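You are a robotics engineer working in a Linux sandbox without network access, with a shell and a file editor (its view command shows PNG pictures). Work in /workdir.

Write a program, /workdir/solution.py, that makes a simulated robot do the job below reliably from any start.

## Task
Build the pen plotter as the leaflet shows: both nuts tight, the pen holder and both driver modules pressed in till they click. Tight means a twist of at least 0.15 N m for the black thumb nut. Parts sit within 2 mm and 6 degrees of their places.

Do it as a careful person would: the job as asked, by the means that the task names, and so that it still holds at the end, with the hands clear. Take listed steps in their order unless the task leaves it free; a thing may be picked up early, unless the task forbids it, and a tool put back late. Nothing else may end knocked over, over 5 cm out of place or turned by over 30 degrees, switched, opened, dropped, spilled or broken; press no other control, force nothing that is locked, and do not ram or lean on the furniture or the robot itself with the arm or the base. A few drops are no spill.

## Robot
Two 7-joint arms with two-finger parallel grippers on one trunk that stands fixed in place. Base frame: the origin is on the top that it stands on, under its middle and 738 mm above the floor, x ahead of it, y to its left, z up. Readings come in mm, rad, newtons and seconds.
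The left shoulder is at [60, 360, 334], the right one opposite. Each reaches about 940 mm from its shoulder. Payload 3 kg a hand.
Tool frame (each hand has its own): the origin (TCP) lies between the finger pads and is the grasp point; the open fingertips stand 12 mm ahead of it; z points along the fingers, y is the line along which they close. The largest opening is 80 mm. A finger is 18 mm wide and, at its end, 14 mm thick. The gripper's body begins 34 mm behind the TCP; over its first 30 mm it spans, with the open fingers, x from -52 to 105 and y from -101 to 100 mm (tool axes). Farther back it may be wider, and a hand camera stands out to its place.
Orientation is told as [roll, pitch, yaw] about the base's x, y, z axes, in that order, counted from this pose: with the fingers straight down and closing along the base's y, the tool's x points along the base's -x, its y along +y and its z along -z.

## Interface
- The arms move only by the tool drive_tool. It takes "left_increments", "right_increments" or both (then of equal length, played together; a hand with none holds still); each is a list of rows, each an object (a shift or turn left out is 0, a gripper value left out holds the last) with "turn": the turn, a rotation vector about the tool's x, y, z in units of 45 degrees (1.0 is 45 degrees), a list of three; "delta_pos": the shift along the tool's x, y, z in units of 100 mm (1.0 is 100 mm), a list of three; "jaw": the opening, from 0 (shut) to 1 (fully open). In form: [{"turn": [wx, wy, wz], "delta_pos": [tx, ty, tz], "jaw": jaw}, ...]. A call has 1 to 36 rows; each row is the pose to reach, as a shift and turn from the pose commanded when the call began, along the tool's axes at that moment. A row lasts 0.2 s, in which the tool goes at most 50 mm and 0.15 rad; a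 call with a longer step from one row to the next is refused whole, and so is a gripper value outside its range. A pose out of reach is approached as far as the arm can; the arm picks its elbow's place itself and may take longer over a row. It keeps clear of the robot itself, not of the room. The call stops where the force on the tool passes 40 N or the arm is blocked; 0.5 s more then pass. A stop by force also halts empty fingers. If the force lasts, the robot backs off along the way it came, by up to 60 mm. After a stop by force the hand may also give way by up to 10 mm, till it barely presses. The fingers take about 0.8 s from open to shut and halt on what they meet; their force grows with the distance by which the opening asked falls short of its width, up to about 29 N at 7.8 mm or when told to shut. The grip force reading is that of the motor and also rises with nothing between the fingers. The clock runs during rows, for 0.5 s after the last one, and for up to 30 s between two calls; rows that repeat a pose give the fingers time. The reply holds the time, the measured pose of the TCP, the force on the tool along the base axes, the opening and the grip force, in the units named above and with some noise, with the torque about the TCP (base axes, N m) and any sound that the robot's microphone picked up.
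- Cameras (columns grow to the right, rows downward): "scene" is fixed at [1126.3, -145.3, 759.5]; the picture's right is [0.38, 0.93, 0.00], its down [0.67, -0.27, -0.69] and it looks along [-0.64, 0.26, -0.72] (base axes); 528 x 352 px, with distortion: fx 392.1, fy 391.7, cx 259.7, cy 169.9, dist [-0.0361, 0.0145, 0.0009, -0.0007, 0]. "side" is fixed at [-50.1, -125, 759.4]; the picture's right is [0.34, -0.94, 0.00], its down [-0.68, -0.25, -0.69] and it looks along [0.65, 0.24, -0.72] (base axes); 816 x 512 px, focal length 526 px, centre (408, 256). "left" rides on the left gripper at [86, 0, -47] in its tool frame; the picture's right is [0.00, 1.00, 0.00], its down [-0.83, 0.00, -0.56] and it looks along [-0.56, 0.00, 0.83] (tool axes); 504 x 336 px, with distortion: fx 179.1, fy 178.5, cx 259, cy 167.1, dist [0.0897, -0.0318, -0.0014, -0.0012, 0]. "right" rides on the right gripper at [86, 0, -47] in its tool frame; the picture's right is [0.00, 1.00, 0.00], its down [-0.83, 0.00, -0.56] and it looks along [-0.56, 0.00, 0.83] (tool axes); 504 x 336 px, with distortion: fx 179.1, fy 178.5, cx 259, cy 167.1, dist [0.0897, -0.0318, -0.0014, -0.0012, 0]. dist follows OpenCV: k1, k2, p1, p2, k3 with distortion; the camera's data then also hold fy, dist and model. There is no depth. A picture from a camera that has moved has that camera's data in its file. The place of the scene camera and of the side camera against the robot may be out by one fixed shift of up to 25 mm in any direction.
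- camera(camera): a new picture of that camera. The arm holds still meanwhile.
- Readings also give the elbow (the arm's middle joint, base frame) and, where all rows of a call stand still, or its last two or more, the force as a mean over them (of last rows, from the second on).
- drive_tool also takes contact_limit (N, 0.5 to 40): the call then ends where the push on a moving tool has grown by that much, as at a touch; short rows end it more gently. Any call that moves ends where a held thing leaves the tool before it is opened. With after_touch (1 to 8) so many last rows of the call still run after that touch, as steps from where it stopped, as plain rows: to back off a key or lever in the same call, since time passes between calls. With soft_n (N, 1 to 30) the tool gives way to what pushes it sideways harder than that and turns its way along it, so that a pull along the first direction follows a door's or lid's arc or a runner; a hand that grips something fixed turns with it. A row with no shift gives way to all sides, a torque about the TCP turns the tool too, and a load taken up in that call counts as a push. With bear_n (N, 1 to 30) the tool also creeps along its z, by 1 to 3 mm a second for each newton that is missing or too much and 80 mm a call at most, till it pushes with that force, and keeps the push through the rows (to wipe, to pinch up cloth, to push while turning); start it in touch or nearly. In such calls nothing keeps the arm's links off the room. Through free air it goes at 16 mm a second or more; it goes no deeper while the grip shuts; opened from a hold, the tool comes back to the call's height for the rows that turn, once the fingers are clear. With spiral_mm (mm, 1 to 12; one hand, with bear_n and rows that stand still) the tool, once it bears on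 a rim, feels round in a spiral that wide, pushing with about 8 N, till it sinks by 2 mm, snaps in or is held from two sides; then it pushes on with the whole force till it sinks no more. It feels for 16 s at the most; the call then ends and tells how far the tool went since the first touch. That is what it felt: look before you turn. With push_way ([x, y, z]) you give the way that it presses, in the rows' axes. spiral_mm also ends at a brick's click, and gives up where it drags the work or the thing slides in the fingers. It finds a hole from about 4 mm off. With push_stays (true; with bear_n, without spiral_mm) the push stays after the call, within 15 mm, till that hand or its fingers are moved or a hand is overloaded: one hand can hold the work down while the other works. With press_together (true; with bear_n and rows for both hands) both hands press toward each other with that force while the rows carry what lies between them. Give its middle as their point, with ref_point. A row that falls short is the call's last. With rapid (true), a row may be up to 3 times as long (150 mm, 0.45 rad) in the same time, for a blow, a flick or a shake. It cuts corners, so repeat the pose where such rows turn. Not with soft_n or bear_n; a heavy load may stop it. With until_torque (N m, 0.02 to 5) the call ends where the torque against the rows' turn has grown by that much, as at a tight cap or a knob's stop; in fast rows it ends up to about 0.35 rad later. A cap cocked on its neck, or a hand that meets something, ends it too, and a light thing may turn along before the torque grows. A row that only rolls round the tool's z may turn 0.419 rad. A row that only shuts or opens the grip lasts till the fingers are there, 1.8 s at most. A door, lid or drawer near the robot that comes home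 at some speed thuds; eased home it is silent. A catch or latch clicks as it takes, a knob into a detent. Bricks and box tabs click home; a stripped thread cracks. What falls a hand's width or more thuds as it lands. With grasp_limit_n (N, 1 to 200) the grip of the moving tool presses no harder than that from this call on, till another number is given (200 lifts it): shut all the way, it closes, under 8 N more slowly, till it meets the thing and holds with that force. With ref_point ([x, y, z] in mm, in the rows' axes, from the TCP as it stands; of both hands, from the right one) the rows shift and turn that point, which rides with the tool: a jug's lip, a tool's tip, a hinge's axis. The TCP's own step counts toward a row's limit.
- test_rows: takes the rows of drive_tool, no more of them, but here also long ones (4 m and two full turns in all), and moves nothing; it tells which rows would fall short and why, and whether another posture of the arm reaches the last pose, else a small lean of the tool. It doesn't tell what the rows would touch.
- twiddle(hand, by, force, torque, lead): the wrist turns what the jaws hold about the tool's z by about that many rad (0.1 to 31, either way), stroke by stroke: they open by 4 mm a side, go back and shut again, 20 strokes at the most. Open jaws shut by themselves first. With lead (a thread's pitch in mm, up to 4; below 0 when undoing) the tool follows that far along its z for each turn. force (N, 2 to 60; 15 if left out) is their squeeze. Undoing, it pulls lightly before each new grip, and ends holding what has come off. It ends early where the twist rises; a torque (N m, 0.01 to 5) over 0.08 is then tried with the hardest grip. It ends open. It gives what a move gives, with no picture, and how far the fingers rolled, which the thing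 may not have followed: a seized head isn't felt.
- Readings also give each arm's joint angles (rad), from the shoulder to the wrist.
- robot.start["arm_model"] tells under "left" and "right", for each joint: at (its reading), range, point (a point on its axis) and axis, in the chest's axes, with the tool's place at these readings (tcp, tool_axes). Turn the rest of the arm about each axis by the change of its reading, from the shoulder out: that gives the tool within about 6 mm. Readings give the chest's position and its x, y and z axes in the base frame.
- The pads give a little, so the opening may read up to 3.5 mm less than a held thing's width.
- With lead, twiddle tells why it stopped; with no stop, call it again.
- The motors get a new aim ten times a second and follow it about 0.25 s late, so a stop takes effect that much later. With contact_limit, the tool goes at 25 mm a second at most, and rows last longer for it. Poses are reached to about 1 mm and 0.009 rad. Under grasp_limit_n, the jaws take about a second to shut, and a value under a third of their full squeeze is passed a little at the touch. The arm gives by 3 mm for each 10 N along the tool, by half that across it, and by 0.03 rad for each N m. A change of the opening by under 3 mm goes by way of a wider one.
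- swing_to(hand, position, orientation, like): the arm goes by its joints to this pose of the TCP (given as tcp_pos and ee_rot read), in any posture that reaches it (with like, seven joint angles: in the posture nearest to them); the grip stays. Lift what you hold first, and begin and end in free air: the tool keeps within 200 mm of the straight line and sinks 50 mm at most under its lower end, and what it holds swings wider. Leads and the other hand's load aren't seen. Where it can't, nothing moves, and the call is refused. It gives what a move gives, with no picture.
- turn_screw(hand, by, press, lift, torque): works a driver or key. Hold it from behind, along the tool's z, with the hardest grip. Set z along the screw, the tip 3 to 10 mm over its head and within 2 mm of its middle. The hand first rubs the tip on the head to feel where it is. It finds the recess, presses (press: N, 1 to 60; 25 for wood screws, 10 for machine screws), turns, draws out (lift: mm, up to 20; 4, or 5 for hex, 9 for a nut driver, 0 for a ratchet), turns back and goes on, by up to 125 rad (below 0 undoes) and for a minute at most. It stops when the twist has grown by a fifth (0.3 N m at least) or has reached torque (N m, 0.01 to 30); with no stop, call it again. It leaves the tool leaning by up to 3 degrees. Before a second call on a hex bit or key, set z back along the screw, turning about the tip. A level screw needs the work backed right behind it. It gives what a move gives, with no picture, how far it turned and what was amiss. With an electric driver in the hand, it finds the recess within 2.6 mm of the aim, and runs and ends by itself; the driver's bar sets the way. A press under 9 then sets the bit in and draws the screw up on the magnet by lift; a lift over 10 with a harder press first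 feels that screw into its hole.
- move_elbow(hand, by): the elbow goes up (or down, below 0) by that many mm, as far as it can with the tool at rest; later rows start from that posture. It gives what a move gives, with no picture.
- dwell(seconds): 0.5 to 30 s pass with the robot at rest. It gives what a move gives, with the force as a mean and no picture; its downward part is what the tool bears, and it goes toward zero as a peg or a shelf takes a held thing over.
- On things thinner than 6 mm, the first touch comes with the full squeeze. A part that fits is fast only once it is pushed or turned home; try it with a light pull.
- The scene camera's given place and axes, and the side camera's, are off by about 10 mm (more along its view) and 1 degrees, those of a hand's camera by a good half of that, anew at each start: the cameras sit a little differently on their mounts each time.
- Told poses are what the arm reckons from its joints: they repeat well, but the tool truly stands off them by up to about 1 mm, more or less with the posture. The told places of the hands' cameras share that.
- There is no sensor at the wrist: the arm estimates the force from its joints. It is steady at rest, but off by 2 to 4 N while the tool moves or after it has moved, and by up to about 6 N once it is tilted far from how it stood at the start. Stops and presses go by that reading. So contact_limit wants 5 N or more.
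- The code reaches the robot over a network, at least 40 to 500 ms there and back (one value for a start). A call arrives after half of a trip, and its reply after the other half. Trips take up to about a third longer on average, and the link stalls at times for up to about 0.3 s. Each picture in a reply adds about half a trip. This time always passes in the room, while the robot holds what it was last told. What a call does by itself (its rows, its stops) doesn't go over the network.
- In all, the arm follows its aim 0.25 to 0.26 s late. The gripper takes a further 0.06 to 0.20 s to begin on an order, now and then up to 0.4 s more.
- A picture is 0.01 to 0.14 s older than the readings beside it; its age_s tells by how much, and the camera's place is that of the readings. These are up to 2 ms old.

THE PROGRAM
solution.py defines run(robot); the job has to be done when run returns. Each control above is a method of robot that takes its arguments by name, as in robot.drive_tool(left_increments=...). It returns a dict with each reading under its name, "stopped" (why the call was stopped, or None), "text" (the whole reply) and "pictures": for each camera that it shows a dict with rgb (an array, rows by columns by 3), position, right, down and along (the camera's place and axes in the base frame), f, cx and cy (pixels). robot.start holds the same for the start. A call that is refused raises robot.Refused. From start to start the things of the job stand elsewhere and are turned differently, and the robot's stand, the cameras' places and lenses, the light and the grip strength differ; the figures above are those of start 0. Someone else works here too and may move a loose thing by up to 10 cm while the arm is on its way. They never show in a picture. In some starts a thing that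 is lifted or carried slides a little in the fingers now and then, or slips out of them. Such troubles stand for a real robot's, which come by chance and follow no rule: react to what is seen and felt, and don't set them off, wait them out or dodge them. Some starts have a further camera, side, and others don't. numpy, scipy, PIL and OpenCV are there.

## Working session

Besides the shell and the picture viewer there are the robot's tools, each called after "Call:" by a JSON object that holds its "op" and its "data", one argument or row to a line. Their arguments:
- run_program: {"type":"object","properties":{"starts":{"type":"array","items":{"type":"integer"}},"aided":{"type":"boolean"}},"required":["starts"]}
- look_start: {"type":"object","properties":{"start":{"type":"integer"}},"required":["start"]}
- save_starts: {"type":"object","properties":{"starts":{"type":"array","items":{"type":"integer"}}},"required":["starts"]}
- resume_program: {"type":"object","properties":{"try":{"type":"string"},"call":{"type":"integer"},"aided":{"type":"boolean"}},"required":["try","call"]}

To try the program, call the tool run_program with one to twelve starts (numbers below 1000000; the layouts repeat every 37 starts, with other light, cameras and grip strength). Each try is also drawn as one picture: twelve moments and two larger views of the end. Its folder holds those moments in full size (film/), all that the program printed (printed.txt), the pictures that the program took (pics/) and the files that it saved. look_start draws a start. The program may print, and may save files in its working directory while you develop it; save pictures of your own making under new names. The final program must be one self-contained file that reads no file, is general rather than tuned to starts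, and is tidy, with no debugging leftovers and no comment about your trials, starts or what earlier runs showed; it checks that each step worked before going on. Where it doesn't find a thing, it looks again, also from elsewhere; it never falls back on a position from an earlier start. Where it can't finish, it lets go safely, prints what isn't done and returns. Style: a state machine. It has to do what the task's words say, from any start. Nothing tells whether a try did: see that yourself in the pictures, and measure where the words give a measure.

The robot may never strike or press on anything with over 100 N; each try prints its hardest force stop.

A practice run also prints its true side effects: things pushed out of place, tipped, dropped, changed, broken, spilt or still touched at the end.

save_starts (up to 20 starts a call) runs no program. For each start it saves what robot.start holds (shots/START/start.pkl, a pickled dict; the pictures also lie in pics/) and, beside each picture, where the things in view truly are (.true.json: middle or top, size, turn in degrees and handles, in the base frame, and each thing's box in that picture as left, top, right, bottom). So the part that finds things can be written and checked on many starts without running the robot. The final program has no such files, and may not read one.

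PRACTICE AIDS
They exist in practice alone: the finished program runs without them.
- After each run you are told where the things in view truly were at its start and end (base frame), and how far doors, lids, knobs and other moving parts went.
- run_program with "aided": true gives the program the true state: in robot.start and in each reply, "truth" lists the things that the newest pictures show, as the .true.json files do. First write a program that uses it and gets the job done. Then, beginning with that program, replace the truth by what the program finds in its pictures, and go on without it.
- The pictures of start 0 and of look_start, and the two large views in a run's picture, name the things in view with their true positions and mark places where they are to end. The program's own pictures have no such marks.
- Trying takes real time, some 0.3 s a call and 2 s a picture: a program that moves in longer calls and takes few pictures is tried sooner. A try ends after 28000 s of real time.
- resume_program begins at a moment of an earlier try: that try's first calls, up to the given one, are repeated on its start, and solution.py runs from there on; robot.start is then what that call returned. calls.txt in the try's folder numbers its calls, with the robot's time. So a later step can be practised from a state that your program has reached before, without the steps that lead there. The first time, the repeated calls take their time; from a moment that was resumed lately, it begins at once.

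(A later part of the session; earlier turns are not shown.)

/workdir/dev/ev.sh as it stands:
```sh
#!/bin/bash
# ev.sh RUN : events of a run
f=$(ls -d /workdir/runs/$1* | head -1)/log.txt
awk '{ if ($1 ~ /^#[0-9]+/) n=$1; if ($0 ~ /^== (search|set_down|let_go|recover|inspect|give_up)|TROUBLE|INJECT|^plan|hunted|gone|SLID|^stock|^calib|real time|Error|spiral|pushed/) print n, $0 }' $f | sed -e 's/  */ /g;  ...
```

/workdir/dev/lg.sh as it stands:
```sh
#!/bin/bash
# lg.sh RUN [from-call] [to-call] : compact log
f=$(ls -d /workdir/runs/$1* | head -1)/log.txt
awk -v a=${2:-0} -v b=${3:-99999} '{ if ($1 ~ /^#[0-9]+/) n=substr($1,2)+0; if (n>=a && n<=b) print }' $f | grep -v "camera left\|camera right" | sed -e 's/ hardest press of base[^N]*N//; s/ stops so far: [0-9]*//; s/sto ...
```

```bash
cd /workdir; cat src/k_job.py
```

```text
# ----------------------------------------------------------------------------
# The job, as a state machine: each state is a method that gives the next one
# ----------------------------------------------------------------------------

PARKED = {'left': hand_pose(560, 360, 450), 'right': hand_pose(450, -480, 330)}
SURVEY = [(650, 110, 270, 0, 0), (720, 170, 260, -90, 10), (520, 200, 260, -90, 10), (330, 190, 260, -90, 10),
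          (420, 110, 260, -170, 10), (330, 100, 260, -5, 10), (520, 90, 280, 85, 15)]
CALIBRATION = [(380, 0, 240, 0, 10), (480, -40, 240, 90, 15), (560, 20, 220, 170, 10)]
FAR, NEAR = 220, 85
LOW_FLOOR, HIGH_FLOOR = 40, 115
SEATED = 2.0
NUT_TRAVEL = 6.3
MOST_TRIES, MOST_SEARCHES, MOST_TROUBLES = 30, 4, 80


def around(point, reach):
    return point[0] - reach, point[0] + reach, point[1] - reach, point[1] + reach


class Job:
    def __init__(self, robot):
        self.robot = robot
        self.left, self.right = Arm(robot, 'left'), Arm(robot, 'right')
        self.left.neighbour = self.right.skeleton(PARKED['right'])
        self.right.neighbour = self.left.skeleton(PARKED['left'])
        self.bench = Bench(robot)
        self.arm = self.left
        self.due = self.plan = self.origin = self.hold = self.hold_seen = None
        self.tries, self.setbacks = Counter(), []
        self.troubles = self.fumbles = 0
        self.inspected = self.ending = False
        self.state = self.survey

    def run(self):
        while self.state and self.troubles < MOST_TROUBLES:
            log('==', self.state.__name__, self.plan and self.plan.step.name)
            checkpoint(self, self.state)
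            try:
                self.state = self.state()
            except (Trouble, self.robot.Refused) as trouble:
                print(f'{self.state.__name__}: {trouble}')
                log('TROUBLE', trouble)
                self.troubles += 1
                self.state = self.recover
        undone = [step.name for step in STEPS if not self.bench.mounted(step.name)]
        print(f'not done: {", ".join(undone)}' if undone else 'the plotter is built')

    # Moving and looking

    def travel(self, goal, floor, step=40, opening=None):
        arm = self.arm
        arm.lift_elbow()
        load = apply(self.hold, arm.load.kind.cloud) if arm.load else None
        poses = arm.lines([arm.aim] + way(arm, goal, self.bench.cloud(arm.load), floor, load), step)
        poses = thinned(poses, step)
        while poses:
            count = arm.steady(poses)
            arm.move(*poses[:count], step=step + 5, opening=opening)
            poses = poses[count:]
            if poses:
                arm.lift_elbow()
        log('  elbow %.0f' % arm.elbow_side(arm.kinematics(arm.joints)[1])[0], arm.joints)

    def use(self, arm):
        """Parks the other arm, and measures this one's camera if that is yet to be done."""
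        if arm is not self.arm:
            self.travel(PARKED[self.arm.side], 280)
            self.arm = arm
        if not arm.calibrated:
            views = self.look_from([camera_at(*place) for place in CALIBRATION], 170)
            quality = self.bench.adjust(views, self.bench.known(), (12, 9, 7, 5, 3, 2, 1.5), 0.3, arm.mount)
            log('calibrated', quality, to_twist(arm.mount.T))
            if quality < SURE:
                raise Trouble(f'the {arm.side} camera does not show what was expected')
            arm.calibrated = True

    def look_from(self, tools, floor=HIGH_FLOOR):
        views = []
        for tool in tools:
            self.travel(tool, floor, opening=FULL_OPEN)
            views.append(self.bench.view(self.arm))
        return views

    def look_round(self, point, distance):
        """Views of a point from several sides; none if neither hand gets there."""
        for arm in (self.left, self.right):
            if len(lookouts(arm, self.bench, point, distance)) > 1:
                self.use(arm)
                return self.look_from(lookouts(arm, self.bench, point, distance))
        return []

    def look_over(self):
        return self.look_from([camera_at(*place) for place in SURVEY], 170)

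    # Finding

    def survey(self):
        left, self.bench = self.left, Bench(self.robot)
        self.right.move(PARKED['right'], step=45)
        left.move(raised(left.aim, 380 - left.aim[2, 3]), hand_pose(600, 150, 380), step=45)
        quality = self.bench.take_stock(self.look_over(), left)
        log('stock', quality, to_twist(left.mount.T), [t.kind.name for t in self.bench.things if t.lost])
        if quality < SURE:
            raise Trouble('the pictures of the bench do not agree')
        left.calibrated = True
        return self.choose

    def wanted(self, needed=None):
        """The lost thing to search for next: each one once, and again the base and parts of the `needed` kind."""
        lost = [thing for thing in self.bench.things if thing.lost and
                thing.searches < (MOST_SEARCHES if thing.kind in (BASE, needed) else 1)]
        return min(lost, key=lambda thing: (thing.searches, thing.kind is not BASE), default=None)

    def search(self):
        """Looks for a lost thing round the place where it was and all over the bench, in turns the one first."""
        thing, ruled_out = self.wanted(self.due and self.due.kind), []
        thing.searches += 1
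        for nearby in (thing.searches % 2, not thing.searches % 2):
            if thing.lost and nearby and thing.T is not None:
                place = np.r_[thing.middle[:2], 20]
                self.spot(thing, self.look_round(place, FAR + 20 * (thing.searches - 1)), around(place, 200), ruled_out)
            elif thing.lost and not nearby:
                self.use(self.left)
                self.spot(thing, self.look_over(), BENCH, ruled_out)
        thing.upset = True
        return self.choose

    def spot(self, thing, views, area, ruled_out):
        """Finds a thing in views from afar; one that may lie any way up is then looked at from near by."""
        bench = self.bench
        if not views:
            return
        if thing is bench.base and len(bench.plotter()) > 1:
            bench.find_plotter(views, area)
        bench.review(views)
        bench.notice(views, [other for other in bench.known(*bench.plotter()) if other.kind is not LEAFLET])
        bench.find(views, [other for other in bench.things if other.lost and not (other.upset and other.kind.pinches)
                           and (other is not bench.base or len(bench.plotter()) == 1)], area)
        was = thing.T
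        for _ in range(2 if thing.lost and thing.kind.pinches else 0):
            thing.T, _ = bench.hunt(views, thing, area, ruled_out)
            ruled_out.append(thing.middle)
            try:
                self.examine(thing)
            finally:
                thing.T = was if thing.lost else thing.T
            if not thing.lost:
                return

    def examine(self, part):
        """Looks from near by at the place where a lost part seems to lie, and takes it as found if it does."""
        bench, views = self.bench, self.look_round(part.middle, NEAR)
        if not views:
            return
        if norm(part.middle - bench.base.middle) < 200:
            bench.review(views)
        T, quality = bench.hunt(views, part, around(part.middle, 30 + part.kind.size / 3), guesses=[part.T])
        log('  hunted', part.kind.name, '%.2f' % quality, apply(T, part.kind.middle), 'lean %.0f yaw %.0f' % (lean_of(T), yaw_of(T)))
        keep_picture(views[-1], [s for s in bench.sights(views[-1:], part, [T]) if not s.match(1.5)])
        if quality > SURE + 0.1 * (part.searches < MOST_SEARCHES):
            bench.put(part, T)

    # Planning

    def choose(self):
        bench, self.plan, self.origin = self.bench, None, None
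        self.due = step = next((step for step in STEPS if not bench.mounted(step.name)), None)
        if self.ending:
            return self.finish
        if self.wanted():
            return self.search
        if step is None:
            return self.finish if self.inspected else self.inspect
        self.tries[step.name] += 1
        if bench.base.lost or self.tries[step.name] > MOST_TRIES:
            return self.give_up
        parts = [part for part in bench.known(*bench.plotter()) if part.kind is step.kind]
        for part in parts:
            if bench.is_seated(step, part.T) and (part.fastened or not step.fastening):
                part.step = step
                return self.choose
        riders = [rider for rider in bench.plotter()[1:] if rider.step.parent == step.name]
        if parts and riders:
            bench.lose(riders[0])
            return self.choose
        self.plan = plan = next_move(bench, self.left, self.right, step, self.setbacks)
        if plan is None:
            return self.rethink
        log('plan %.0f' % plan.cost, plan.arm.side, plan.part.kind.name, plan.step.name, 'w %.0f' % plan.grip.width, plan.grip.tool[:3, 3], 'turns %.0f %.0f' % (plan.source_turn, plan.target_turn), 'from', attitude(self.grasp_pose()), 'to', attitude(bench.seat(plan.step) @ pose(yaw=plan.target_turn) @ plan.grip.tool), 'lean %.0f -> %.0f' % (lean_of(plan.part.T), lean_of(bench.seat(plan.step))))
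        return self.approach

    def rethink(self):
        """With no move in sight: searches on, allows the grips that failed, or doubts where a fallen part was found."""
        if self.wanted(self.due.kind):
            return self.search
        if self.setbacks:
            self.setbacks = []
            return self.choose
        for part in self.bench.known(*self.bench.plotter()):
            if part.kind is self.due.kind and part.upset and part.searches < MOST_SEARCHES:
                part.lost = True
                return self.search
        return self.give_up

    # Picking up

    def grasp_pose(self):
        return self.plan.part.T @ pose(yaw=self.plan.source_turn) @ self.plan.grip.tool

    def approach(self):
        """Comes down toward the part, and measures it again from two heights."""
        self.use(self.plan.arm)
        arm, bench, part, grip = self.arm, self.bench, self.plan.part, self.plan.grip
        tool = self.grasp_pose()
        away = grip.away(tool)
        self.travel(shifted(tool, away * np.clip(124 - tool[2, 3], 50, HOVER)), HIGH_FLOOR, 35, FULL_OPEN)
        points = apply(part.T, part.kind.cloud) - tool[:3, 3]
        close = 22 + max(5, (points @ away)[norm(np.cross(points, away), axis=1) < 65].max())
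        roomy = hand_clearance(shifted(tool, away * close), hand_shape(FULL_OPEN), bench.cloud(part)) > 8
        if not roomy:
            arm.set_opening(grip.opening)
        for opening in (FULL_OPEN if roomy else grip.opening, grip.opening):
            bench.check(bench.view(arm), part)
            if part.lost or self.wanted():
                return self.choose
            arm.move(shifted(self.grasp_pose(), away * close), step=20, opening=opening)
        return self.drag if self.plan.step.name == 'drag' else self.grasp

    def drag(self):
        """Bears lightly on a part that the fingers can't get round, and draws it toward a place where they can."""
        arm, plan, start = self.arm, self.plan, self.grasp_pose()
        self.origin = plan.part.T
        self.setbacks.append(plan)
        if not arm.feel(raised(start, 4), 4) and arm.feel(raised(start, -8), 1.5):
            pressed = raised(arm.tool, -2)
            slide = (plan.step.seat - plan.part.T)[:3, 3]
            arm.drive([pressed] + arm.line(pressed, shifted(pressed, slide), 4), contact_limit=15)
            arm.move(raised(arm.tool, 4))
        self.bench.lose(plan.part, self.origin, plan.step.seat)
        plan.part.T = plan.step.seat
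        return self.back_off

    def grasp(self):
        arm, bench, plan = self.arm, self.bench, self.plan
        part, goal = plan.part, self.grasp_pose()
        self.origin, self.hold = part.T, None
        if arm.feel(goal, 4) and apart(arm.tool, goal)[0] > 2:
            raise Trouble('the fingers met something on their way')
        arm.set_opening(0)
        if not -4 < arm.gap - plan.grip.width < 2.5:
            raise Trouble(f'the fingers closed to {arm.gap:.0f} mm')
        centred = shifted(goal, goal[:3, 1] * ((arm.tool - goal)[:3, 3] @ goal[:3, 1]))
        self.hold = inv(arm.tool) @ centred @ inv(plan.grip.tool)
        arm.load, arm.load_gap, part.fastened, self.fumbles = part, arm.gap, False, 0
        self.see_hold(bench.view(arm))
        if plan.step.parent and bench.has_entered(plan.step, part.T):
            turns = part.kind.turns(bench.seat(plan.step))
            plan.target_turn = min(turns, key=lambda turn: apart(self.seated_tool(turn), arm.tool)[1])
            return self.insert
        return self.lift

    def see_hold(self, view):
        """Notes how the part looks in the fingers, to tell a slide by later."""
        seen = Unknown(np.eye(4), spread((1.5, 0.5, 2), (0.5, 4, 1)))
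        sights = self.bench.sights([view], self.plan.part, view.hand + [seen, self.hold])
        fit(sights, [seen])
        log('  gripped %.2f' % agreement(sights), to_twist(seen.T) * [1, 1, 1, 57, 57, 57])
        keep_picture(view, sights)
        self.hold_seen = seen.T @ self.hold

    def lift(self):
        """Frees the part, straight up unless something overhangs it."""
        arm, part = self.arm, self.plan.part
        points = apply(arm.tool, np.vstack([hand_shape(arm.gap).cloud(8), apply(self.hold, part.kind.cloud)]))
        overhung = not self.plan.grip.plumb and Relief(self.bench.cloud(part), 0).rise(points) > 30
        way_out = -arm.tool[:3, 2] * 70 if overhung else Z * (8 + RACK_DEPTH.get(part.kind, 4))
        if arm.feel(shifted(arm.aim, way_out), 5, 15):
            arm.load = self.hold = None
            raise Trouble(f'the {part.kind.name} does not come free')
        return self.carry

    # Putting in place

    def seated_tool(self, turn=None):
        turn = self.plan.target_turn if turn is None else turn
        return self.bench.seat(self.plan.step) @ pose(yaw=turn) @ inv(self.hold)

    def height_left(self):
        return (self.arm.tool @ self.hold)[2, 3] - self.bench.seat(self.plan.step)[2, 3]

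    def carry(self):
        floor = HIGH_FLOOR if self.bench.base.lost else LOW_FLOOR
        self.travel(raised(self.seated_tool(), self.plan.step.stroke + MARGIN), floor, 25)
        return self.align

    def follow_slide(self, view):
        """Fits the held part to a view; what has changed since it was gripped is a slide in the fingers."""
        part, plumb = self.plan.part, self.plan.grip.plumb
        tools = self.arm.tool, self.origin @ inv(self.hold)
        now, at_first = (np.degrees(np.arctan2(*-tool[2, ::2])) for tool in tools)
        pads = pose(z=8, pitch=now)

        def tried(start, shift, tilt, doubt, reaches=(4, 2.5, 1.5)):
            slide = Unknown(start, spread((min(shift, 0.3) if plumb else shift, 0, shift), (0, tilt, 0)))
            sights = self.bench.sights([view], part, view.hand + [pads, slide, inv(pads) @ self.hold_seen])
            for sight in sights:
                sight.least_slant = 0.2 if part.kind in (PEN, SPACER) else 0
            return fit(sights, [slide], reaches) - 0.005 * norm(slide.T[:3, 3]) - doubt, slide.T

        ways = [pose(pitch=turn)[:3, 2] for turn in np.linspace(0, wrap(at_first - now), 1 if plumb else 4)]
        fits = [tried(pose(*depth * way), 2, 0, 0.05) for way in ways for depth in range(0, 16, 3)]
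        if part.kind is not NUT:
            fits.append(tried(max(fits, key=lambda f: f[0])[1], 2, 4, 0.22))
        fits.append(tried(np.eye(4), 0, 0, 0, (1.5,)))
        quality, slide = max(fits, key=lambda f: f[0])
        log('  load %.2f %.2f' % (quality, fits[-1][0]), to_twist(slide) * [1, 1, 1, 57, 57, 57], 'middle', apply(self.arm.tool @ pads @ slide @ inv(pads) @ self.hold, part.kind.middle))
        if quality > GONE + 0.05 and sum(apart(slide, np.eye(4))) > 1:
            log('  SLID')
            self.hold, self.hold_seen = (pads @ slide @ inv(pads) @ hold for hold in (self.hold, self.hold_seen))

    def view_past_load(self):
        view = self.bench.view(self.arm)
        self.follow_slide(view)
        view.blockers.append((self.plan.part.kind.shape, view.hand + [self.hold_seen]))
        return view

    def align(self):
        """Measures part and plotter from just above the seat, and brings the part down to its mouth."""
        arm, bench, step = self.arm, self.bench, self.plan.step
        for above in (4, 2) if step.parent else (4,):
            view = self.view_past_load()
            if step.parent and bench.measure_plotter([view]) < SURE:
                bench.lose(bench.base)
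                return self.set_down
            if step.parent and not self.parent_stays(view):
                bench.lose(bench.mounted(step.parent))
                return self.set_down
            arm.feel(raised(self.seated_tool(), step.stroke + above), 4, 8)
        return self.insert

    def parent_stays(self, view):
        """Whether the part that is to bear the held one shows no sign of being out of its place."""
        parent = self.bench.mounted(self.plan.step.parent)
        quality, shown, _ = self.bench.try_at([view], parent, parent.T, (2, 1.5), 0.5, 0.5)
        log('  parent %.2f %.2f' % (quality, shown))
        return quality > ASTRAY or shown < 0.2

    def insert(self):
        arm, step = self.arm, self.plan.step
        arm.heard, rim = '', step.stroke - 2.5
        arm.feel(raised(self.seated_tool(), max(-3, min(step.stroke - 9, self.height_left() - 3))), 1.2, 8)
        log('  left %.1f' % self.height_left(), (arm.tool - self.seated_tool())[:2, 3])
        if not step.parent:
            return self.release
        if step.kind is PEN and not self.parent_stays(self.view_past_load()):
            raise Trouble('the pen bears on its holder')
        if self.height_left() > rim:
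            arm.push(10, 1.5)
            log('  pushed %.1f' % self.height_left(), (arm.tool - self.seated_tool())[:2, 3])
        if self.height_left() > rim and step.fastening != 'screw':
            arm.push(10, 1, spiral_mm=3)
            log('  spiral %.1f' % self.height_left(), (arm.tool - self.seated_tool())[:2, 3])
        if step.fastening:
            return self.click if step.fastening == 'click' else self.screw
        for _ in range(3):
            if self.height_left() > SEATED:
                arm.feel(raised(arm.tool, -self.height_left() - 2), 3, 10)
                log('  on %.1f' % self.height_left(), (arm.tool - self.seated_tool())[:2, 3])
            if self.height_left() > SEATED:
                arm.push(10, 1.5)
        if self.height_left() > SEATED:
            raise Trouble(f'the {step.name} does not go in')
        return self.release

    def click(self):
        arm = self.arm
        arm.push(25, 2)
        log('  clicked %.1f' % self.height_left(), arm.heard)
        if 'snap' not in arm.heard:
            arm.push(30, 2)
        if 'snap' not in arm.heard and self.height_left() > 1:
            raise Trouble(f'the {self.plan.step.name} does not click in')
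        self.plan.part.fastened = True
        return self.release

    def screw(self):
        """Runs the nut down two turns at a time, and in between sets the hand back on the stud's axis."""
        arm, bench, part, step = self.arm, self.bench, self.plan.part, self.plan.step
        arm.load, self.hold = None, inv(self.plan.grip.tool)
        for _ in range(8):
            stop = arm.read(self.robot.twiddle(hand=arm.side, by=13, lead=1.0, torque=0.25))['stopped'] or ''
            view, part.T = bench.view(arm), raised(bench.seat(step), NUT_TRAVEL / 2)
            bench.measure_plotter([view])
            quality, shown, part.T = bench.try_at([view], part, raised(bench.seat(step), 3), (6, 4, 2, 1.5), 0.5, 0, 4)
            log('  twiddle %.1f' % self.height_left(), (arm.tool - self.seated_tool())[:2, 3], '%.2f %.2f' % (quality, shown), np.array(bench.off_seat(step, part.T)))
            if quality < GONE and shown > 0.3:
                raise Trouble(f'the {step.name} is not on its stud')
            if 'torque asked' in stop or 'too hard' in stop:
                part.fastened = True
                return self.release
            arm.move(hand_pose(*raised(self.seated_tool(), NUT_TRAVEL)[:3, 3], heading_of(arm.aim)), step=5)
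        raise Trouble(f'the {step.name} does not get tight')

    def withdraw(self):
        """Opens the fingers and backs away."""
        arm, grip = self.arm, self.plan.grip
        arm.load = None
        arm.set_opening(max(arm.gap, grip.opening))
        arm.move(shifted(arm.aim, grip.away(arm.aim) * (30 if grip.plumb else 70)), step=10)

    def release(self):
        bench, part, step = self.bench, self.plan.part, self.plan.step
        as_planned = step.name != 'landing' and abs(self.height_left()) < 4
        part.T = bench.seat(step) if step.parent or as_planned else self.arm.tool @ self.hold
        if step.parent:
            part.step, self.inspected = step, False
        elif not as_planned:
            bench.lose(part, part.kind.toppled(bench.seat(step)))
            self.setbacks.append(self.plan)
        self.withdraw()
        if step.parent:
            view = bench.view(self.arm)
            bench.measure_plotter([view])
            bench.confirm([view], part)
        return self.choose

    # Recovering

    def recover(self):
        """After a trouble: tries again with what the hand holds, or else frees the hand and plans anew."""
        arm, plan = self.arm, self.plan
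        self.tries[self.due.name if self.due else 'look'] += 1
        self.ending |= self.tries['look'] > MOST_TRIES
        if not self.left.calibrated:
            return self.survey if self.tries['look'] < MOST_SEARCHES else None
        if arm.holds():
            self.fumbles += 1
            return (self.carry, self.set_down, self.set_down, self.let_go)[min(self.fumbles, 4) - 1]
        if plan and not arm.load:
            self.setbacks.append(plan)
        if plan and self.origin is not None and not plan.part.step:
            seats = [raised(self.bench.seat(plan.step), height) for height in (0, 4)] if plan.step.parent else []
            self.bench.lose(plan.part, self.origin, *seats)
            if arm.load:
                plan.part.T = shifted(arm.tool @ self.hold, -Z * (arm.tool @ self.hold)[2, 3])
        return self.back_off

    def back_off(self):
        try:
            if self.plan and self.origin is not None:
                self.withdraw()
        finally:
            self.arm.load = self.plan = self.origin = None
        return self.choose

    def set_down(self):
        """Takes the held part to the mat, to begin with it afresh."""
        arm, plan = self.arm, self.plan
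        if plan.step.parent:
            self.setbacks.append(plan)
        grip = Grip(inv(self.hold), plan.grip.width)
        self.plan = Mover(self.bench, plan.part, []).landing(arm, grip, arm.aim) or plan
        return self.let_go if self.plan is plan else self.carry

    def let_go(self):
        """Lowers the held part onto whatever is under it, and leaves it there."""
        arm, part = self.arm, self.plan.part
        if self.fumbles < 5:
            arm.feel(raised(arm.aim, -apply(arm.aim @ self.hold, part.kind.corners)[:, 2].min()), 5, 8)
        part.T = arm.tool @ self.hold
        self.bench.lose(part, part.T)
        return self.back_off

    # Ending

    def inspect(self):
        """Looks at the whole plotter once more; what is amiss is then searched for and done again."""
        bench = self.bench
        views = self.look_round(apply(bench.base.T, 50 * Z), 150)
        if views and bench.review(views) < SURE:
            bench.lose(bench.base)
        else:
            for part in bench.plotter()[1:]:
                if part.step and not part.fastened:
                    bench.confirm(views, part)
        self.inspected = True
        return self.choose

    def give_up(self):
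        print(f'cannot get on with the {self.due.name}')
        self.ending = True
        return self.finish

    def finish(self):
        self.ending = True
        self.use(self.left)
        self.travel(hand_pose(*HUB, 300), 200)
        return None


def run(robot):
    Job(robot).run()
```

```bash
cd /workdir; dev/lg.sh 026_start42 270 437 | cut -c1-260 | grep -v elbow | head -130
```

```text
 #270 t=624 left=22 [455. 241. 131.] [-0.1 0.2 -15.1] F [0.5 0. 0.3] gap 23.1
 TRUE black thumb nut [455.0, 241.0, 124.0] -23.0 0 [116.0, 131.0]
== align left nut
 load 0.58 0.58 [0. 0. 0. -0. 0. -0.] middle [455.13 240.98 123.25]
 plotter 0.85 [0.01 -0.31 0.04] slack [-0. 0. -0.46]
 parent 0.82 0.39
 #272 t=626 left=4 cl=8 [454.7 240. 119.5] [-0.1 0.2 -15.1] F [-0.6 2.2 -0.2] gap 23.1
 TRUE black thumb nut [455.0, 240.0, 112.0] -23.0 0 [105.0, 120.0]
 load 0.66 0.66 [-0. -0. -0. -0. 0. 0.] middle [454.83 239.98 111.75]
 plotter 0.83 [0.38 -0.14 -0.01] slack [-0. 0. -0.53]
 parent 0.76 0.37
 #274 t=627 left=1 cl=8 [454.9 240.1 117.6] [-0.1 0.2 -15.1] F [-0.8 1.1 0.5] gap 23.1
 TRUE black thumb nut [455.0, 240.0, 110.0] -23.0 0 [103.0, 118.0]
== insert left nut
 #275 t=629 left=10 cl=8 [454.4 240. 112.7] [-0.3 0.2 -15.] F [-1. -0.5 0.5] gap 23.1 TOUCH 7
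 TRUE black thumb nut [454.0, 240.0, 105.0] -24.0 0 [98.0, 113.0]
 left 5.7 [-0.62 0.08]
 #276 t=631 left=7 bear_n=10  [454.5 240. 112.6] [-0.2 0.4 -15.] F [-6.6 2.1 9.9] gap 23.1
 pushed 5.6 [-0.52 0.08]
== screw left nut
 #277 t=682 twiddle hand=left by=13 lead=1.0 torque=0.25 [455. 239.3 109.8] [-0.3 -0.6 -39.9] F [0. 0.9 -1.8] gap 37.4 fingers rolled: 13.003 strokes: 6
 TRUE black thumb nut [454.0, 240.0, 103.0] -50.0 0 [96.0, 111.0]
 TRUE driver module [628.0, 175.0, 38.0] -176.0 0 [27.0, 48.0]
 plotter 0.77 [0.06 -0.09 0.04] slack [-0. 0. -0.86]
 twiddle 2.8 [-0.21 -0.43] 0.72 1.00 [0.14 3.74 0.]
 #279 t=684 left=2 [454.7 239.4 113.2] [0. 0. -39.9] F [-1. 1.2 -2.] gap 37.4
 #280 t=736 twiddle hand=left by=13 lead=1.0 torque=0.25 [454.2 239.7 110.6] [-0.3 0.5 -65.2] F [-0.7 0.4 -0.8] gap 37.2 fingers rolled: 13.003 strokes: 6
 TRUE spacer tube [630.0, 251.0, 50.0] 36.0 0 [18.0, 82.0]
 TRUE black thumb nut [454.0, 239.0, 101.0] -76.0 0 [94.0, 109.0]
 TRUE driver module [600.0, 174.0, 38.0] 4.0 0 [27.0, 48.0]
 plotter 0.81 [-0.3 -0.4 -0.02] slack [0. 0. -0.8]
 twiddle 3.6 [-0.71 0.34] 0.68 1.00 [0.31 1.68 0.]
 #282 t=737 left=2 [455.2 239.2 113.1] [0.1 0.1 -65.2] F [-2.1 -0.2 -1.7] gap 37.2
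 #283 t=790 twiddle hand=left by=13 lead=1.0 torque=0.25 [454.4 240. 111.4] [-0.3 -0.8 -90.] F [-1.5 1. -0.6] gap 36.5 fingers rolled: 13.003 strokes: 6
 TRUE black thumb nut [454.0, 239.0, 99.0] -44.0 0 [92.0, 107.0]
 plotter 0.78 [0.39 0.28 -0.03] slack [-0. -0. -0.61]
 twiddle 4.4 [-0.92 0.31] 0.33 1.00 [0.64 2.59 0.]
 #285 t=792 left=2 [455. 239.6 113.3] [0.1 0.1 -90.] F [-0.9 -0.9 -0.8] gap 36.5
 #286 t=828 twiddle hand=left by=13 lead=1.0 torque=0.25 [453.2 239.3 113.3] [0. 0.3 -32.5] F [-1.4 0.6 -1.7] gap 36.3 fingers rolled: 3.054 strokes: 5 stopped: the twist at the wrist rose to the torque asked for
 TRUE plotter base [544.0, 215.0, 51.0] 4.0 0 [2.0, 100.0]
 TRUE paper bed [539.0, 196.0, 45.0] 4.0 0 [40.0, 49.0]
 TRUE plotter gantry [542.0, 246.0, 92.0] 4.0 0 [82.0, 102.0]
 TRUE spacer tube [454.0, 239.0, 50.0] -6.0 0 [18.0, 82.0]
 TRUE spacer tube [629.0, 251.0, 50.0] 36.0 0 [18.0, 82.0]
 TRUE controller board [614.0, 168.0, 26.0] 3.0 0 [18.0, 34.0]
 TRUE black thumb nut [454.0, 239.0, 99.0] -50.0 0 [92.0, 107.0]
 plotter 0.77 [-0.45 -0.24 0.3] slack [0. 0. -0.55]
 twiddle 6.3 [-1.54 0.32] 0.25 1.00 [0.11 3.84 0.]
TROUBLE the left nut is not on its stud
== recover left nut
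== back_off left nut
 #288 t=830 left=1 [453.2 239.3 113.3] [0. 0.3 -32.5] F [-1.6 0.8 -1.6] gap 36.3
 #289 t=832 left=5 [453.5 239.1 143.5] [0. 0.3 -32.5] F [0.2 1.3 -1.6] gap 36.3
== choose None
== search None
 #290 t=834 left=10 [455.1 238.9 239.5] [0.1 -0.2 -0.3] F [-0.4 1.7 -1.8] gap 80.1
 #292 t=843 left=36 [483. 287.8 232.5] [0. -15.2 -119.9] F [-1.8 0.8 -1.7] gap 80.1
 #294 t=849 left=24 [504.2 210.2 232.1] [0.1 -14.9 149.9] F [0.4 1.5 -2.6] gap 80.1
 plotter 0.88 [-0.66 -0.04 -0.23] slack [0.22 0.11 0.15]
 hunt nut 0.81 265 0.95 0.3 [453.51 238.84 99.17] [0.01 0. 1.]
 hunt nut 0.80 262 0.95 0.3 [453.51 238.82 99.12] [0.01 0. 1.]
 hunt nut 0.86 264 0.95 0.2 [453.48 238.81 99.1] [0. -0. 1.]
 #296 t=862 left=5 [472.4 228.1 181.5] [0.1 -14.9 150.] F [-0.2 -0.2 -2.] gap 80.1
 #298 t=868 left=24 [464.6 258.1 181.] [0.1 -15.1 -119.9] F [-0.6 -1.3 0.3] gap 80.1
 #300 t=876 left=36 [474.4 240.1 181.] [-0.1 12.6 -9.6] F [1. 0.2 -0.9] gap 80.1
 #301 t=878 left=4 [475.1 238.9 181.1] [0.3 14.9 0.3] F [1.4 1.7 -0.7] gap 80.1
 plotter 0.86 [0.05 -0.04 0.1] slack [0.19 -0.34 -0.75]
 hunt nut 1.01 242 0.92 0.2 [453.58 238.83 99.06] [-0. -0. 1.]
 hunt nut 0.91 239 0.91 0.3 [453.59 238.85 99.06] [0.01 0. 1.]
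 hunt nut 0.91 237 0.91 0.3 [453.6 238.85 99.09] [0. 0. 1.]
 hunted nut 0.92 [453.58 238.83 99.06] lean 0 yaw -176
== choose None
plan 28 left nut left nut w 24 [0. 0. 15.] turns 521 341 from [454. 239. 107.] h-15 p-0 r0 to [454. 239. 107.] h-15 p0 r0 lean 0 -> 0
== approach left nut
 #303 t=891 left=10 [453.4 239.2 157.] [0.1 0.2 -15.] F [1.3 -0.5 -0.2] gap 80.1
 check nut 0.89 1.00 [453.61 239.05 91.81] -175.6
 #305 t=893 left=3 [453.6 239. 133.4] [0.1 0.2 -15.] F [-1.2 0.4 -0.5] gap 80.1
 check nut 0.84 1.00 [453.99 239.19 91.81] -175.6
 #307 t=894 left=2 [453.6 239.1 134.7] [0. -0.1 -15.] F [-1.2 -0.6 -2.1] gap 34.1
== grasp left nut
 #308 t=896 left=7 cl=6.0 [453.9 238.9 106.9] [0. -0.1 -15.] F [-2. -1.1 -0.5] gap 34.1
 #309 t=897 left=1 [453.8 238.9 106.9] [0. -0.1 -15.] F [-2.3 -0.8 -0.1] gap 23.1
 TRUE paper bed [539.0, 197.0, 45.0] 4.0 0 [40.0, 49.0]
 gripped 0.65 [0.96 0.4 -1.12 0.02 1.06 -0.]
== insert left nut
 #311 t=899 left=3 cl=8 [453.8 238.9 106.9] [-0.1 -0.2 -15.] F [-0.7 0.9 1.8] gap 23.1 TOUCH 3
 left -0.2 [-0.29 -0.22]
== screw left nut
 #312 t=935 twiddle hand=left by=13 lead=1.0 torque=0.25 [452.8 239.8 107.7] [0. 0.4 -44.2] F [-0.5 0.8 -2.6] gap 36.5 fingers rolled: 3.403 strokes: 5 stopped: the twist at the wrist rose to the torque asked for
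 TRUE plotter base [542.0, 216.0, 51.0] 4.0 0 [2.0, 100.0]
 TRUE bed sled [542.0, 215.0, 32.0] 4.0 0 [18.0, 46.0]
 TRUE paper bed [538.0, 197.0, 45.0] 4.0 0 [40.0, 49.0]
 TRUE plotter gantry [541.0, 246.0, 92.0] 4.0 0 [82.0, 102.0]
 TRUE sled motor [555.0, 239.0, 35.0] 4.0 0 [26.0, 44.0]
 TRUE spacer tube [453.0, 240.0, 50.0] -6.0 0 [18.0, 82.0]
 TRUE spacer tube [628.0, 251.0, 50.0] 36.0 0 [18.0, 82.0]
 TRUE controller board [612.0, 169.0, 26.0] 3.0 0 [18.0, 34.0]
 TRUE black thumb nut [453.0, 240.0, 99.0] -71.0 0 [92.0, 107.0]
 TRUE driver module [598.0, 174.0, 38.0] 4.0 0 [27.0, 48.0]
 TRUE driver module [626.0, 175.0, 38.0] -176.0 0 [27.0, 48.0]
 plotter 0.76 [-0.95 0.49 -0.26] slack [0.01 -0. -0.51]
 twiddle 0.7 [-0.54 -0.2] 0.31 1.00 [0.41 2.7 0.]
== release left nut
 #314 t=937 left=1 [452.8 239.8 107.7] [0. 0.4 -44.2] F [0.1 0.6 -2.1] gap 36.5
 #315 t=938 left=4 [452.7 239.9 137.6] [0. 0.4 -44.2] F [-1.2 0.7 -3.4] gap 36.5
 plotter 0.79 [-0.28 -0.17 -0.05] slack [0. 0. -0.35]
 seated left nut 0.85 1.00 [0.14 -0.4 0.]
== choose left nut
plan 8 left nut stopover w 24 [1.58 0. 16.83] turns 180 341 from [801. -15. 19.] h-180 p13 r-0 to [662. 40. 19.] h-15 p13 r0 lean 0 -> 0
== approach stopover
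 #317 t=950 left=36 [779.2 1.2 129.4] [0. 12.1 -171.4] F [-3.1 0.8 -0.3] gap 80.1
 #318 t=951 left=4 [801. -14.9 118.8] [0. 13.2 180.] F [-2.7 -0.5 -2.6] gap 80.1
 TRUE green data lead [1001.0, 74.0, 5.0] None None None
 check nut 0.92 1.00 [801.66 -15.7 2.] 0.0
 #320 t=953 left=5 [800. -15.1 44.9] [0. 13. 180.] F [-3.5 -0.6 -0.3] gap 80.1
 check nut 0.84 1.00 [801.25 -15.75 2.] 0.0
 #322 t=955 left=2 [800.1 -15.3 45.8] [0. 13. 180.] F [-2.3 -0.4 -0.3] gap 34.3
== grasp stopover
 #323 t=957 left=7 cl=6.0 [799.7 -15.7 19.] [0. 13. 180.] F [-0.3 -0.2 -0.7] gap 34.3
 #324 t=958 left=1 [799.7 -15.6 18.8] [0. 13. 180.] F [-1.3 -0.3 -0.3] gap 22.9
 TRUE black thumb nut [802.0, -16.0, 10.0] -23.0 0 [2.0, 17.0]
 gripped 0.58 [0.22 0.48 -0.15 -0.09 0.08 -0.03]
== lift stopover
 #326 t=960 left=3 cl=15 [799.9 -15.3 31.] [0. 13. 180.] F [-2.5 -0.5 -1.6] gap 22.9
 TRUE black thumb nut [802.0, -15.0, 22.0] -23.0 0 [14.0, 30.0]
== carry stopover
 #327 t=968 left=36 [686.2 29.4 57.3] [-0.1 12.9 -44.4] F [0.3 1.5 -0.7] gap 23.1
 TRUE black thumb nut [685.0, 31.0, 48.0] 94.0 0 [40.0, 55.0]
 #328 t=970 left=9 [661.5 39.9 34.3] [0.2 13.3 -14.8] F [1.3 1.2 -0.3] gap 23.1
 TRUE black thumb nut [659.0, 40.0, 25.0] 124.0 0 [17.0, 33.0]
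```

```bash
cd /workdir; dev/ev.sh 026_start45 | cut -c1-220 | head -70; grep -h twiddle runs/026_start45/log.txt runs/026_start9/log.txt runs/026_start10/log.txt | cut -c1-200
```

```text
#18 stock 0.9265717951708854 [3.39 4.09 0.56 0 -0 0] []
#18 plan 10 sled sled w40 from [377 163 28] h-5 p13 to [548 159 44] h4 p13
#34 pushed -0.4 [0.12 -1.07]
#38 plan 13 motor sled motor w18 from [297 77 28] h-22 p7 to [563 227 52] h4 p7
#57 plan 6 bed paper bed w58 from [366 15 17] h9 p7 to [548 159 55] h4 p7
#68 SLID
#75 plan 9 controller controller w42 from [665 16 17] h17 p-7 to [613 129 33] h4 p-7
#93 plan 7 module right module w14 from [764 87 38] h90 p7 to [634 136 54] h-86 p7
#110 pushed 4.2 [0.24 -0.96]
#115 plan 1 module left module w13 from [716 85 36] h1 p0 to [607 136 52] h4 p-0
#132 pushed 3.5 [0.65 -0.65]
#137 plan 9 spacer left spacer w20 from [291 171 62] h-30 p19 to [463 201 78] h-15 p19
#156 plan 13 spacer right spacer w20 from [298 270 63] h-15 p26 to [640 214 79] h-15 p26
#175 plan 1 gantry gantry w36 from [520 -15 16] h11 p-0 to [552 208 96] h4 p-0
#194 plan 1 nut left nut w24 from [759 2 17] h-15 p0 to [461 202 107] h-15 p-0
#210 pushed 6.4 [-0.2 0.26]
#233 plan 8 nut stopover w24 from [823 58 19] h-150 p13 to [662 -0 19] h-15 p13
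#251 plan 0 nut right nut w24 from [660 0 17] h-15 p0 to [633 215 107] h-15 p0
#268 pushed 6.0 [-0.14 0.02]
#292 TROUBLE the right nut does not get tight
#292 == recover right nut
#294 == search None
#307 hunted nut 0.95 [632.05 214.11 99.17] lean 0 yaw 33
#307 plan 25 nut right nut w24 from [632 214 107] h-15 p0 to [632 214 107] h-15 p0
#320 TROUBLE the right nut is not on its stud
#320 == recover right nut
#322 == search None
#329 gone gantry 0.36 0.98 [543.97 209.48 91.9]
#329 gone spacer 0.33 0.99 [456.24 205.34 49.9]
#329 gone motor 0.17 0.82 [558.67 203.01 34.85]
#336 hunted nut 0.51 [427.11 218.3 16.53] lean 180 yaw -117
#342 hunted nut 0.82 [619.72 220.72 98.61] lean 3 yaw -110
#342 == search None
#348 gone bed 0.38 1.00 [541.25 161.63 44.45]
#348 gone sled 0.34 1.00 [545.85 179.91 31.3]
#348 gone nut 0.35 1.00 [456.06 205.15 99.25]
#348 gone spacer 0.29 0.98 [632.03 213.77 49.9]
#354 hunted gantry 0.83 [531.71 212.13 92.34] lean 0 yaw 5
#354 == search None
#368 hunted bed 0.53 [539.16 164.16 44.04] lean 4 yaw 4
#376 hunted bed 0.56 [537.72 172.67 21.53] lean 180 yaw 6
#393 gone module 0.35 1.00 [627.31 139.1 37.5]
#400 hunted bed 0.89 [530.83 163.91 44.38] lean 1 yaw -174
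#400 == search None
#407 gone controller 0.44 0.77 [613.64 130.68 25.85]
#413 hunted sled 0.45 [506.21 226.57 28.1] lean 158 yaw 77
#422 hunted sled 0.50 [544.36 181.2 30.27] lean 2 yaw 5
#443 hunted sled 0.45 [937.84 134.61 17.69] lean 120 yaw -1
#450 hunted sled 0.48 [930.07 248.3 26.01] lean 99 yaw -178
#450 == search None
#464 hunted controller 0.67 [605.15 137.63 24.83] lean 0 yaw 5
#472 hunted controller 0.65 [605.21 137.12 25.56] lean 1 yaw 5
#499 hunted controller 0.67 [605.19 137.5 24.9] lean 0 yaw 5
#505 hunted controller 0.66 [513.67 241.71 8.46] lean 179 yaw 96
#505 == search None
#518 hunted module 0.70 [616.75 143.42 37.47] lean 36 yaw -16
#518 == search None
#536 hunted nut 0.93 [444.61 203.96 99.36] lean 0 yaw 75
#536 == search None
#551 hunted spacer 0.60 [607.55 325.68 9.53] lean 90 yaw -96
#558 hunted spacer 0.26 [404.96 135.99 15.7] lean 90 yaw -123
#582 hunted spacer 0.49 [921.78 25.1 9.12] lean 90 yaw 0
#589 hunted spacer 0.49 [922.44 169.07 1.85] lean 89 yaw 179
#589 == search None
#606 hunted spacer 0.29 [415.03 142.21 15.6] lean 86 yaw 4
#614 hunted spacer 0.33 [518.64 167.96 47.33] lean 83 yaw 164
#640 hunted spacer 0.51 [922.11 55.06 9.78] lean 90 yaw 0
#646 hunted spacer 0.49 [921.89 23.21 9.16] lean 90 yaw -0
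#646 == search None
#661 hunted motor 0.40 [535.38 155.62 40.87] lean 90 yaw 166
  #211 t=421 twiddle hand=left by=13 lead=1.0 torque=0.25 [459.6 201.5 112.4] [ -0.2  -0.7 140. ] F [ 0.9  0.5 -0.9] gap 36.1 stops so far: 1, the hardest at 40 N fingers rolled: 13.003 strokes: 5
  twiddle 5.4 [-1.58 -0.57] 0.82 1.00 [1.07 3.94 0.  ]
  #214 t=473 twiddle hand=left by=13 lead=1.0 torque=0.25 [459.8 202.4 111.5] [ -0.4   0.2 114.1] F [-1.7 -0.2  0.1] gap 36.1 stops so far: 1, the hardest at 40 N fingers rolled: 13.003 strokes: 5
  twiddle 4.5 [-0.5   0.01] 0.84 1.00 [0.58 1.56 0.  ]
  #217 t=537 twiddle hand=left by=13 lead=1.0 torque=0.25 [458.9 202.2 113.8] [ -0.4  -0.7 -91.7] F [-0.5  0.3 -0.5] gap 36.7 stops so far: 1, the hardest at 40 N fingers rolled: 13.003 strokes: 6
  twiddle 6.8 [-0.68 -0.7 ] 0.92 1.00 [0.37 0.08 0.  ]
  #220 t=602 twiddle hand=left by=13 lead=1.0 torque=0.25 [457.9 202.4 114.7] [  -0.6    0.5 -115.9] F [-0.2  1.  -0.9] gap 36.1 stops so far: 1, the hardest at 40 N fingers rolled: 13.003 strokes: 6
  twiddle 7.7 [-0.88 -0.74] 0.89 1.00 [ 0.27 -0.09  0.  ]
  #223 t=664 twiddle hand=left by=13 lead=1.0 torque=0.25 [457.1 203.2 114.7] [  -0.5    0.1 -140.8] F [ 0.6 -0.8 -0.1] gap 36.1 stops so far: 1, the hardest at 40 N fingers rolled: 13.003 strokes: 6
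  twiddle 7.7 [-1.1 -0.5] 0.87 1.00 [ 0.11 -0.    0.  ]
  #226 t=724 twiddle hand=left by=13 lead=1.0 torque=0.25 [456.6 203.7 113.7] [   0.3    0.4 -166.3] F [ 0.9 -0.1  0.1] gap 36.1 stops so far: 1, the hardest at 40 N fingers rolled: 13.003 strokes: 6
  twiddle 6.7 [-1.37 -0.72] 0.82 1.00 [0.21 0.22 0.  ]
  #229 t=753 twiddle hand=left by=13 lead=1.0 torque=0.25 [456.5 203.3 114.2] [ -0.1  -0.1 -81.2] F [1.  0.4 0.9] gap 36.7 stops so far: 1, the hardest at 40 N fingers rolled: 1.641 strokes: 4 stopped
  twiddle 7.2 [-0.24 -1.6 ] 0.93 1.00 [ 0.15 -0.13  0.  ]
  #269 t=857 twiddle hand=left by=13 lead=1.0 torque=0.25 [631.9 214.6 111.3] [  0.1   0.3 139.2] F [-0.9  0.8  0.1] gap 37.2 stops so far: 1, the hardest at 40 N fingers rolled: 13.003 strokes: 5
  twiddle 4.3 [-0.29  0.06] 0.79 1.00 [0.19 3.91 0.  ]
  #272 t=920 twiddle hand=left by=13 lead=1.0 torque=0.25 [632.3 214.6 112. ] [ -0.2   0.6 -66.8] F [-0.8 -0.2  0.9] gap 36.1 stops so far: 1, the hardest at 40 N fingers rolled: 13.003 strokes: 6
  twiddle 5.0 [-0.08 -0.99] 0.88 1.00 [0.15 1.58 0.  ]
  #275 t=973 twiddle hand=left by=13 lead=1.0 torque=0.25 [632.1 214.5 111. ] [ -0.1  -0.1 -92.9] F [0.4 0.9 1.5] gap 36.1 stops so far: 1, the hardest at 40 N fingers rolled: 13.003 strokes: 6
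  twiddle 4.0 [-0.38 -0.74] 0.88 1.00 [ 0.12 -0.21  0.  ]
  #278 t=1037 twiddle hand=left by=13 lead=1.0 torque=0.25 [632.3 215.1 113.3] [  -0.7    0.  -117.7] F [0.  0.3 1.5] gap 36.1 stops so far: 1, the hardest at 40 N fingers rolled: 13.003 strokes: 7
  twiddle 6.3 [0.05 0.02] 0.89 1.00 [ 0.04 -0.21  0.  ]
  #281 t=1100 twiddle hand=left by=13 lead=1.0 torque=0.25 [631.8 213.8 116.1] [   0.     0.  -143.4] F [-0.9  0.9  0.5] gap 37.0 stops so far: 1, the hardest at 40 N fingers rolled: 13.003 strokes: 6
  twiddle 9.1 [-0.4  -0.51] 0.90 1.00 [0.05 0.02 0.  ]
  #284 t=1161 twiddle hand=left by=13 lead=1.0 torque=0.25 [630.9 213.7 115. ] [  -0.8    0.1 -168.2] F [0.5 0.5 0.2] gap 36.1 stops so far: 1, the hardest at 40 N fingers rolled: 13.003 strokes: 6
  twiddle 8.0 [-1.38 -0.79] 0.87 1.00 [0.3  0.04 0.  ]
  #287 t=1222 twiddle hand=left by=13 lead=1.0 torque=0.25 [630.3 214.  115. ] [ -0.4  -0.7 167. ] F [-0.1  0.   0.1] gap 37.0 stops so far: 1, the hardest at 40 N fingers rolled: 13.003 strokes: 5
  twiddle 8.0 [-1.91  0.18] 0.90 1.00 [0.18 0.25 0.  ]
  #290 t=1282 twiddle hand=left by=13 lead=1.0 torque=0.25 [630.5 213.8 115. ] [ -0.5   0.7 142.2] F [-0.2 -0.2  0.4] gap 36.1 stops so far: 1, the hardest at 40 N fingers rolled: 13.003 strokes: 5
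  twiddle 8.0 [-1.52  0.61] 0.88 1.00 [0.28 0.07 0.  ]
  #319 t=1424 twiddle hand=left by=13 lead=1.0 torque=0.25 [632.8 209.  111.1] [ -1.1   0.5 141.3] F [-0.4  0.9  0.9] gap 56.8 stops so far: 1, the hardest at 40 N fingers rolled: 13.003 strokes: 6
  twiddle 4.1 [ 0.8 -5.1] 0.26 1.00 [0.28 2.14 0.  ]
  #215 t=464 twiddle hand=left by=13 lead=1.0 torque=0.25 [442.3 177.4 111.1] [  0.1   0.  -40.5] F [-2.7 -0.9 -0.4] gap 36.5 fingers rolled: 13.003 strokes: 6
  twiddle 4.1 [ 0.03 -0.95] 0.91 1.00 [0.14 3.93 0.  ]
  #218 t=518 twiddle hand=left by=13 lead=1.0 torque=0.25 [442.3 177.7 110.6] [ -0.2  -0.5 -67.2] F [-0.9 -0.7 -1.5] gap 37.4 fingers rolled: 13.003 strokes: 6
  twiddle 3.6 [-0.37 -0.88] 0.91 1.00 [0.2  1.71 0.  ]
  #221 t=582 twiddle hand=left by=13 lead=1.0 torque=0.25 [442.5 176.8 110. ] [  0.    0.4 -41.5] F [-1.7 -0.4 -0.5] gap 37.0 fingers rolled: 12.06 strokes: 7 stopped: the twist at the wrist rose to t
  twiddle 3.0 [ 0.42 -1.42] 0.87 1.00 [ 0.21 -0.09  0.  ]
  #260 t=690 twiddle hand=left by=13 lead=1.0 torque=0.25 [618.  182.1 111.7] [  0.2  -0.6 139.4] F [-1.9  1.  -2.1] gap 36.5 fingers rolled: 13.003 strokes: 5
  twiddle 4.7 [-1.05 -0.07] 0.82 1.00 [0.41 3.85 0.  ]
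  #263 t=760 twiddle hand=left by=13 lead=1.0 torque=0.25 [618.5 181.2 110.9] [  0.8  -0.6 -66.7] F [-2.7 -0.2 -0.1] gap 56.2 fingers rolled: 13.003 strokes: 6
  twiddle 3.9 [-0.2 -0.8] 0.87 1.00 [0.09 1.74 0.  ]
  #266 t=816 twiddle hand=left by=13 lead=1.0 torque=0.25 [618.5 181.2 111.4] [ -0.3  -0.8 -92.8] F [-0.9 -0.8 -1. ] gap 36.3 fingers rolled: 13.003 strokes: 6
  twiddle 4.4 [-0.25 -0.59] 0.88 1.00 [ 0.09 -0.23  0.  ]
  #269 t=847 twiddle hand=left by=13 lead=1.0 torque=0.25 [618.4 181.2 113.4] [   0.    -0.2 -107.8] F [ 0.8 -1.8 -0.7] gap 36.7 fingers rolled: 3.334 strokes: 4 stopped: the twist at the wrist rose t
  twiddle 6.4 [-0.23 -0.55] 0.88 1.00 [ 0.24 -0.27  0.  ]
  #237 t=563 twiddle hand=left by=13 lead=1.0 torque=0.25 [449.2 224.1 110.4] [  0.4   0.6 -39.7] F [0.7 0.  0.5] gap 36.2 fingers rolled: 13.003 strokes: 6
  twiddle 3.4 [-1.55  1.5 ] 0.69 1.00 [0.43 3.95 0.  ]
  #240 t=616 twiddle hand=left by=13 lead=1.0 torque=0.25 [449.5 223.5 110.7] [  0.2  -0.8 -65.2] F [ 0.9 -0.8  1.5] gap 36.2 fingers rolled: 13.003 strokes: 6
  twiddle 3.7 [-0.13 -0.26] 0.79 1.00 [0.08 1.64 0.  ]
  #243 t=672 twiddle hand=left by=13 lead=1.0 torque=0.25 [449.6 223.4 110. ] [  0.2   0.2 -90.2] F [ 1.  -0.3  2.9] gap 37.0 fingers rolled: 13.003 strokes: 6
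  twiddle 3.0 [-0.14  0.03] 0.80 1.00 [ 0.38 -0.02  0.  ]
  #246 t=713 twiddle hand=left by=13 lead=1.0 torque=0.25 [449.4 223.  112.9] [  0.    0.2 -63.5] F [-0.7  1.   3.4] gap 36.7 fingers rolled: 5.76 strokes: 5 stopped: the twist at the wrist rose to th
  twiddle 5.9 [ 0.21 -0.34] 0.64 1.00 [0.19 0.67 0.  ]
  #293 t=872 twiddle hand=left by=13 lead=1.0 torque=0.25 [624.1 201.9 111.2] [  0.1  -0.1 140.6] F [ 1.9 -0.8  0.4] gap 36.2 fingers rolled: 13.003 strokes: 5
  twiddle 4.2 [-0.38  0.52] 0.77 1.00 [0.22 3.98 0.  ]
  #296 t=935 twiddle hand=left by=13 lead=1.0 torque=0.25 [624.7 201.  112.6] [  0.3   0.3 -64.4] F [-0.7  0.   2.7] gap 37.0 fingers rolled: 13.003 strokes: 6
  twiddle 5.6 [ 0.38 -0.84] 0.81 1.00 [0.14 1.84 0.  ]
  #299 t=990 twiddle hand=left by=13 lead=1.0 torque=0.25 [624.2 201.1 112.1] [  0.1   0.  -89.2] F [0.4 1.6 1.7] gap 36.2 fingers rolled: 13.003 strokes: 6
  twiddle 5.1 [-0.11 -0.47] 0.83 1.00 [0.19 0.03 0.  ]
  #302 t=1046 twiddle hand=left by=13 lead=1.0 torque=0.25 [623.9 200.9 114.6] [  -0.2   -0.2 -103.7] F [-1.3 -0.2  2.2] gap 36.7 fingers rolled: 9.599 strokes: 6 stopped: the twist at the wrist rose 
  twiddle 7.6 [ 0.61 -0.54] 0.74 1.00 [0.58 0.07 0.  ]
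```

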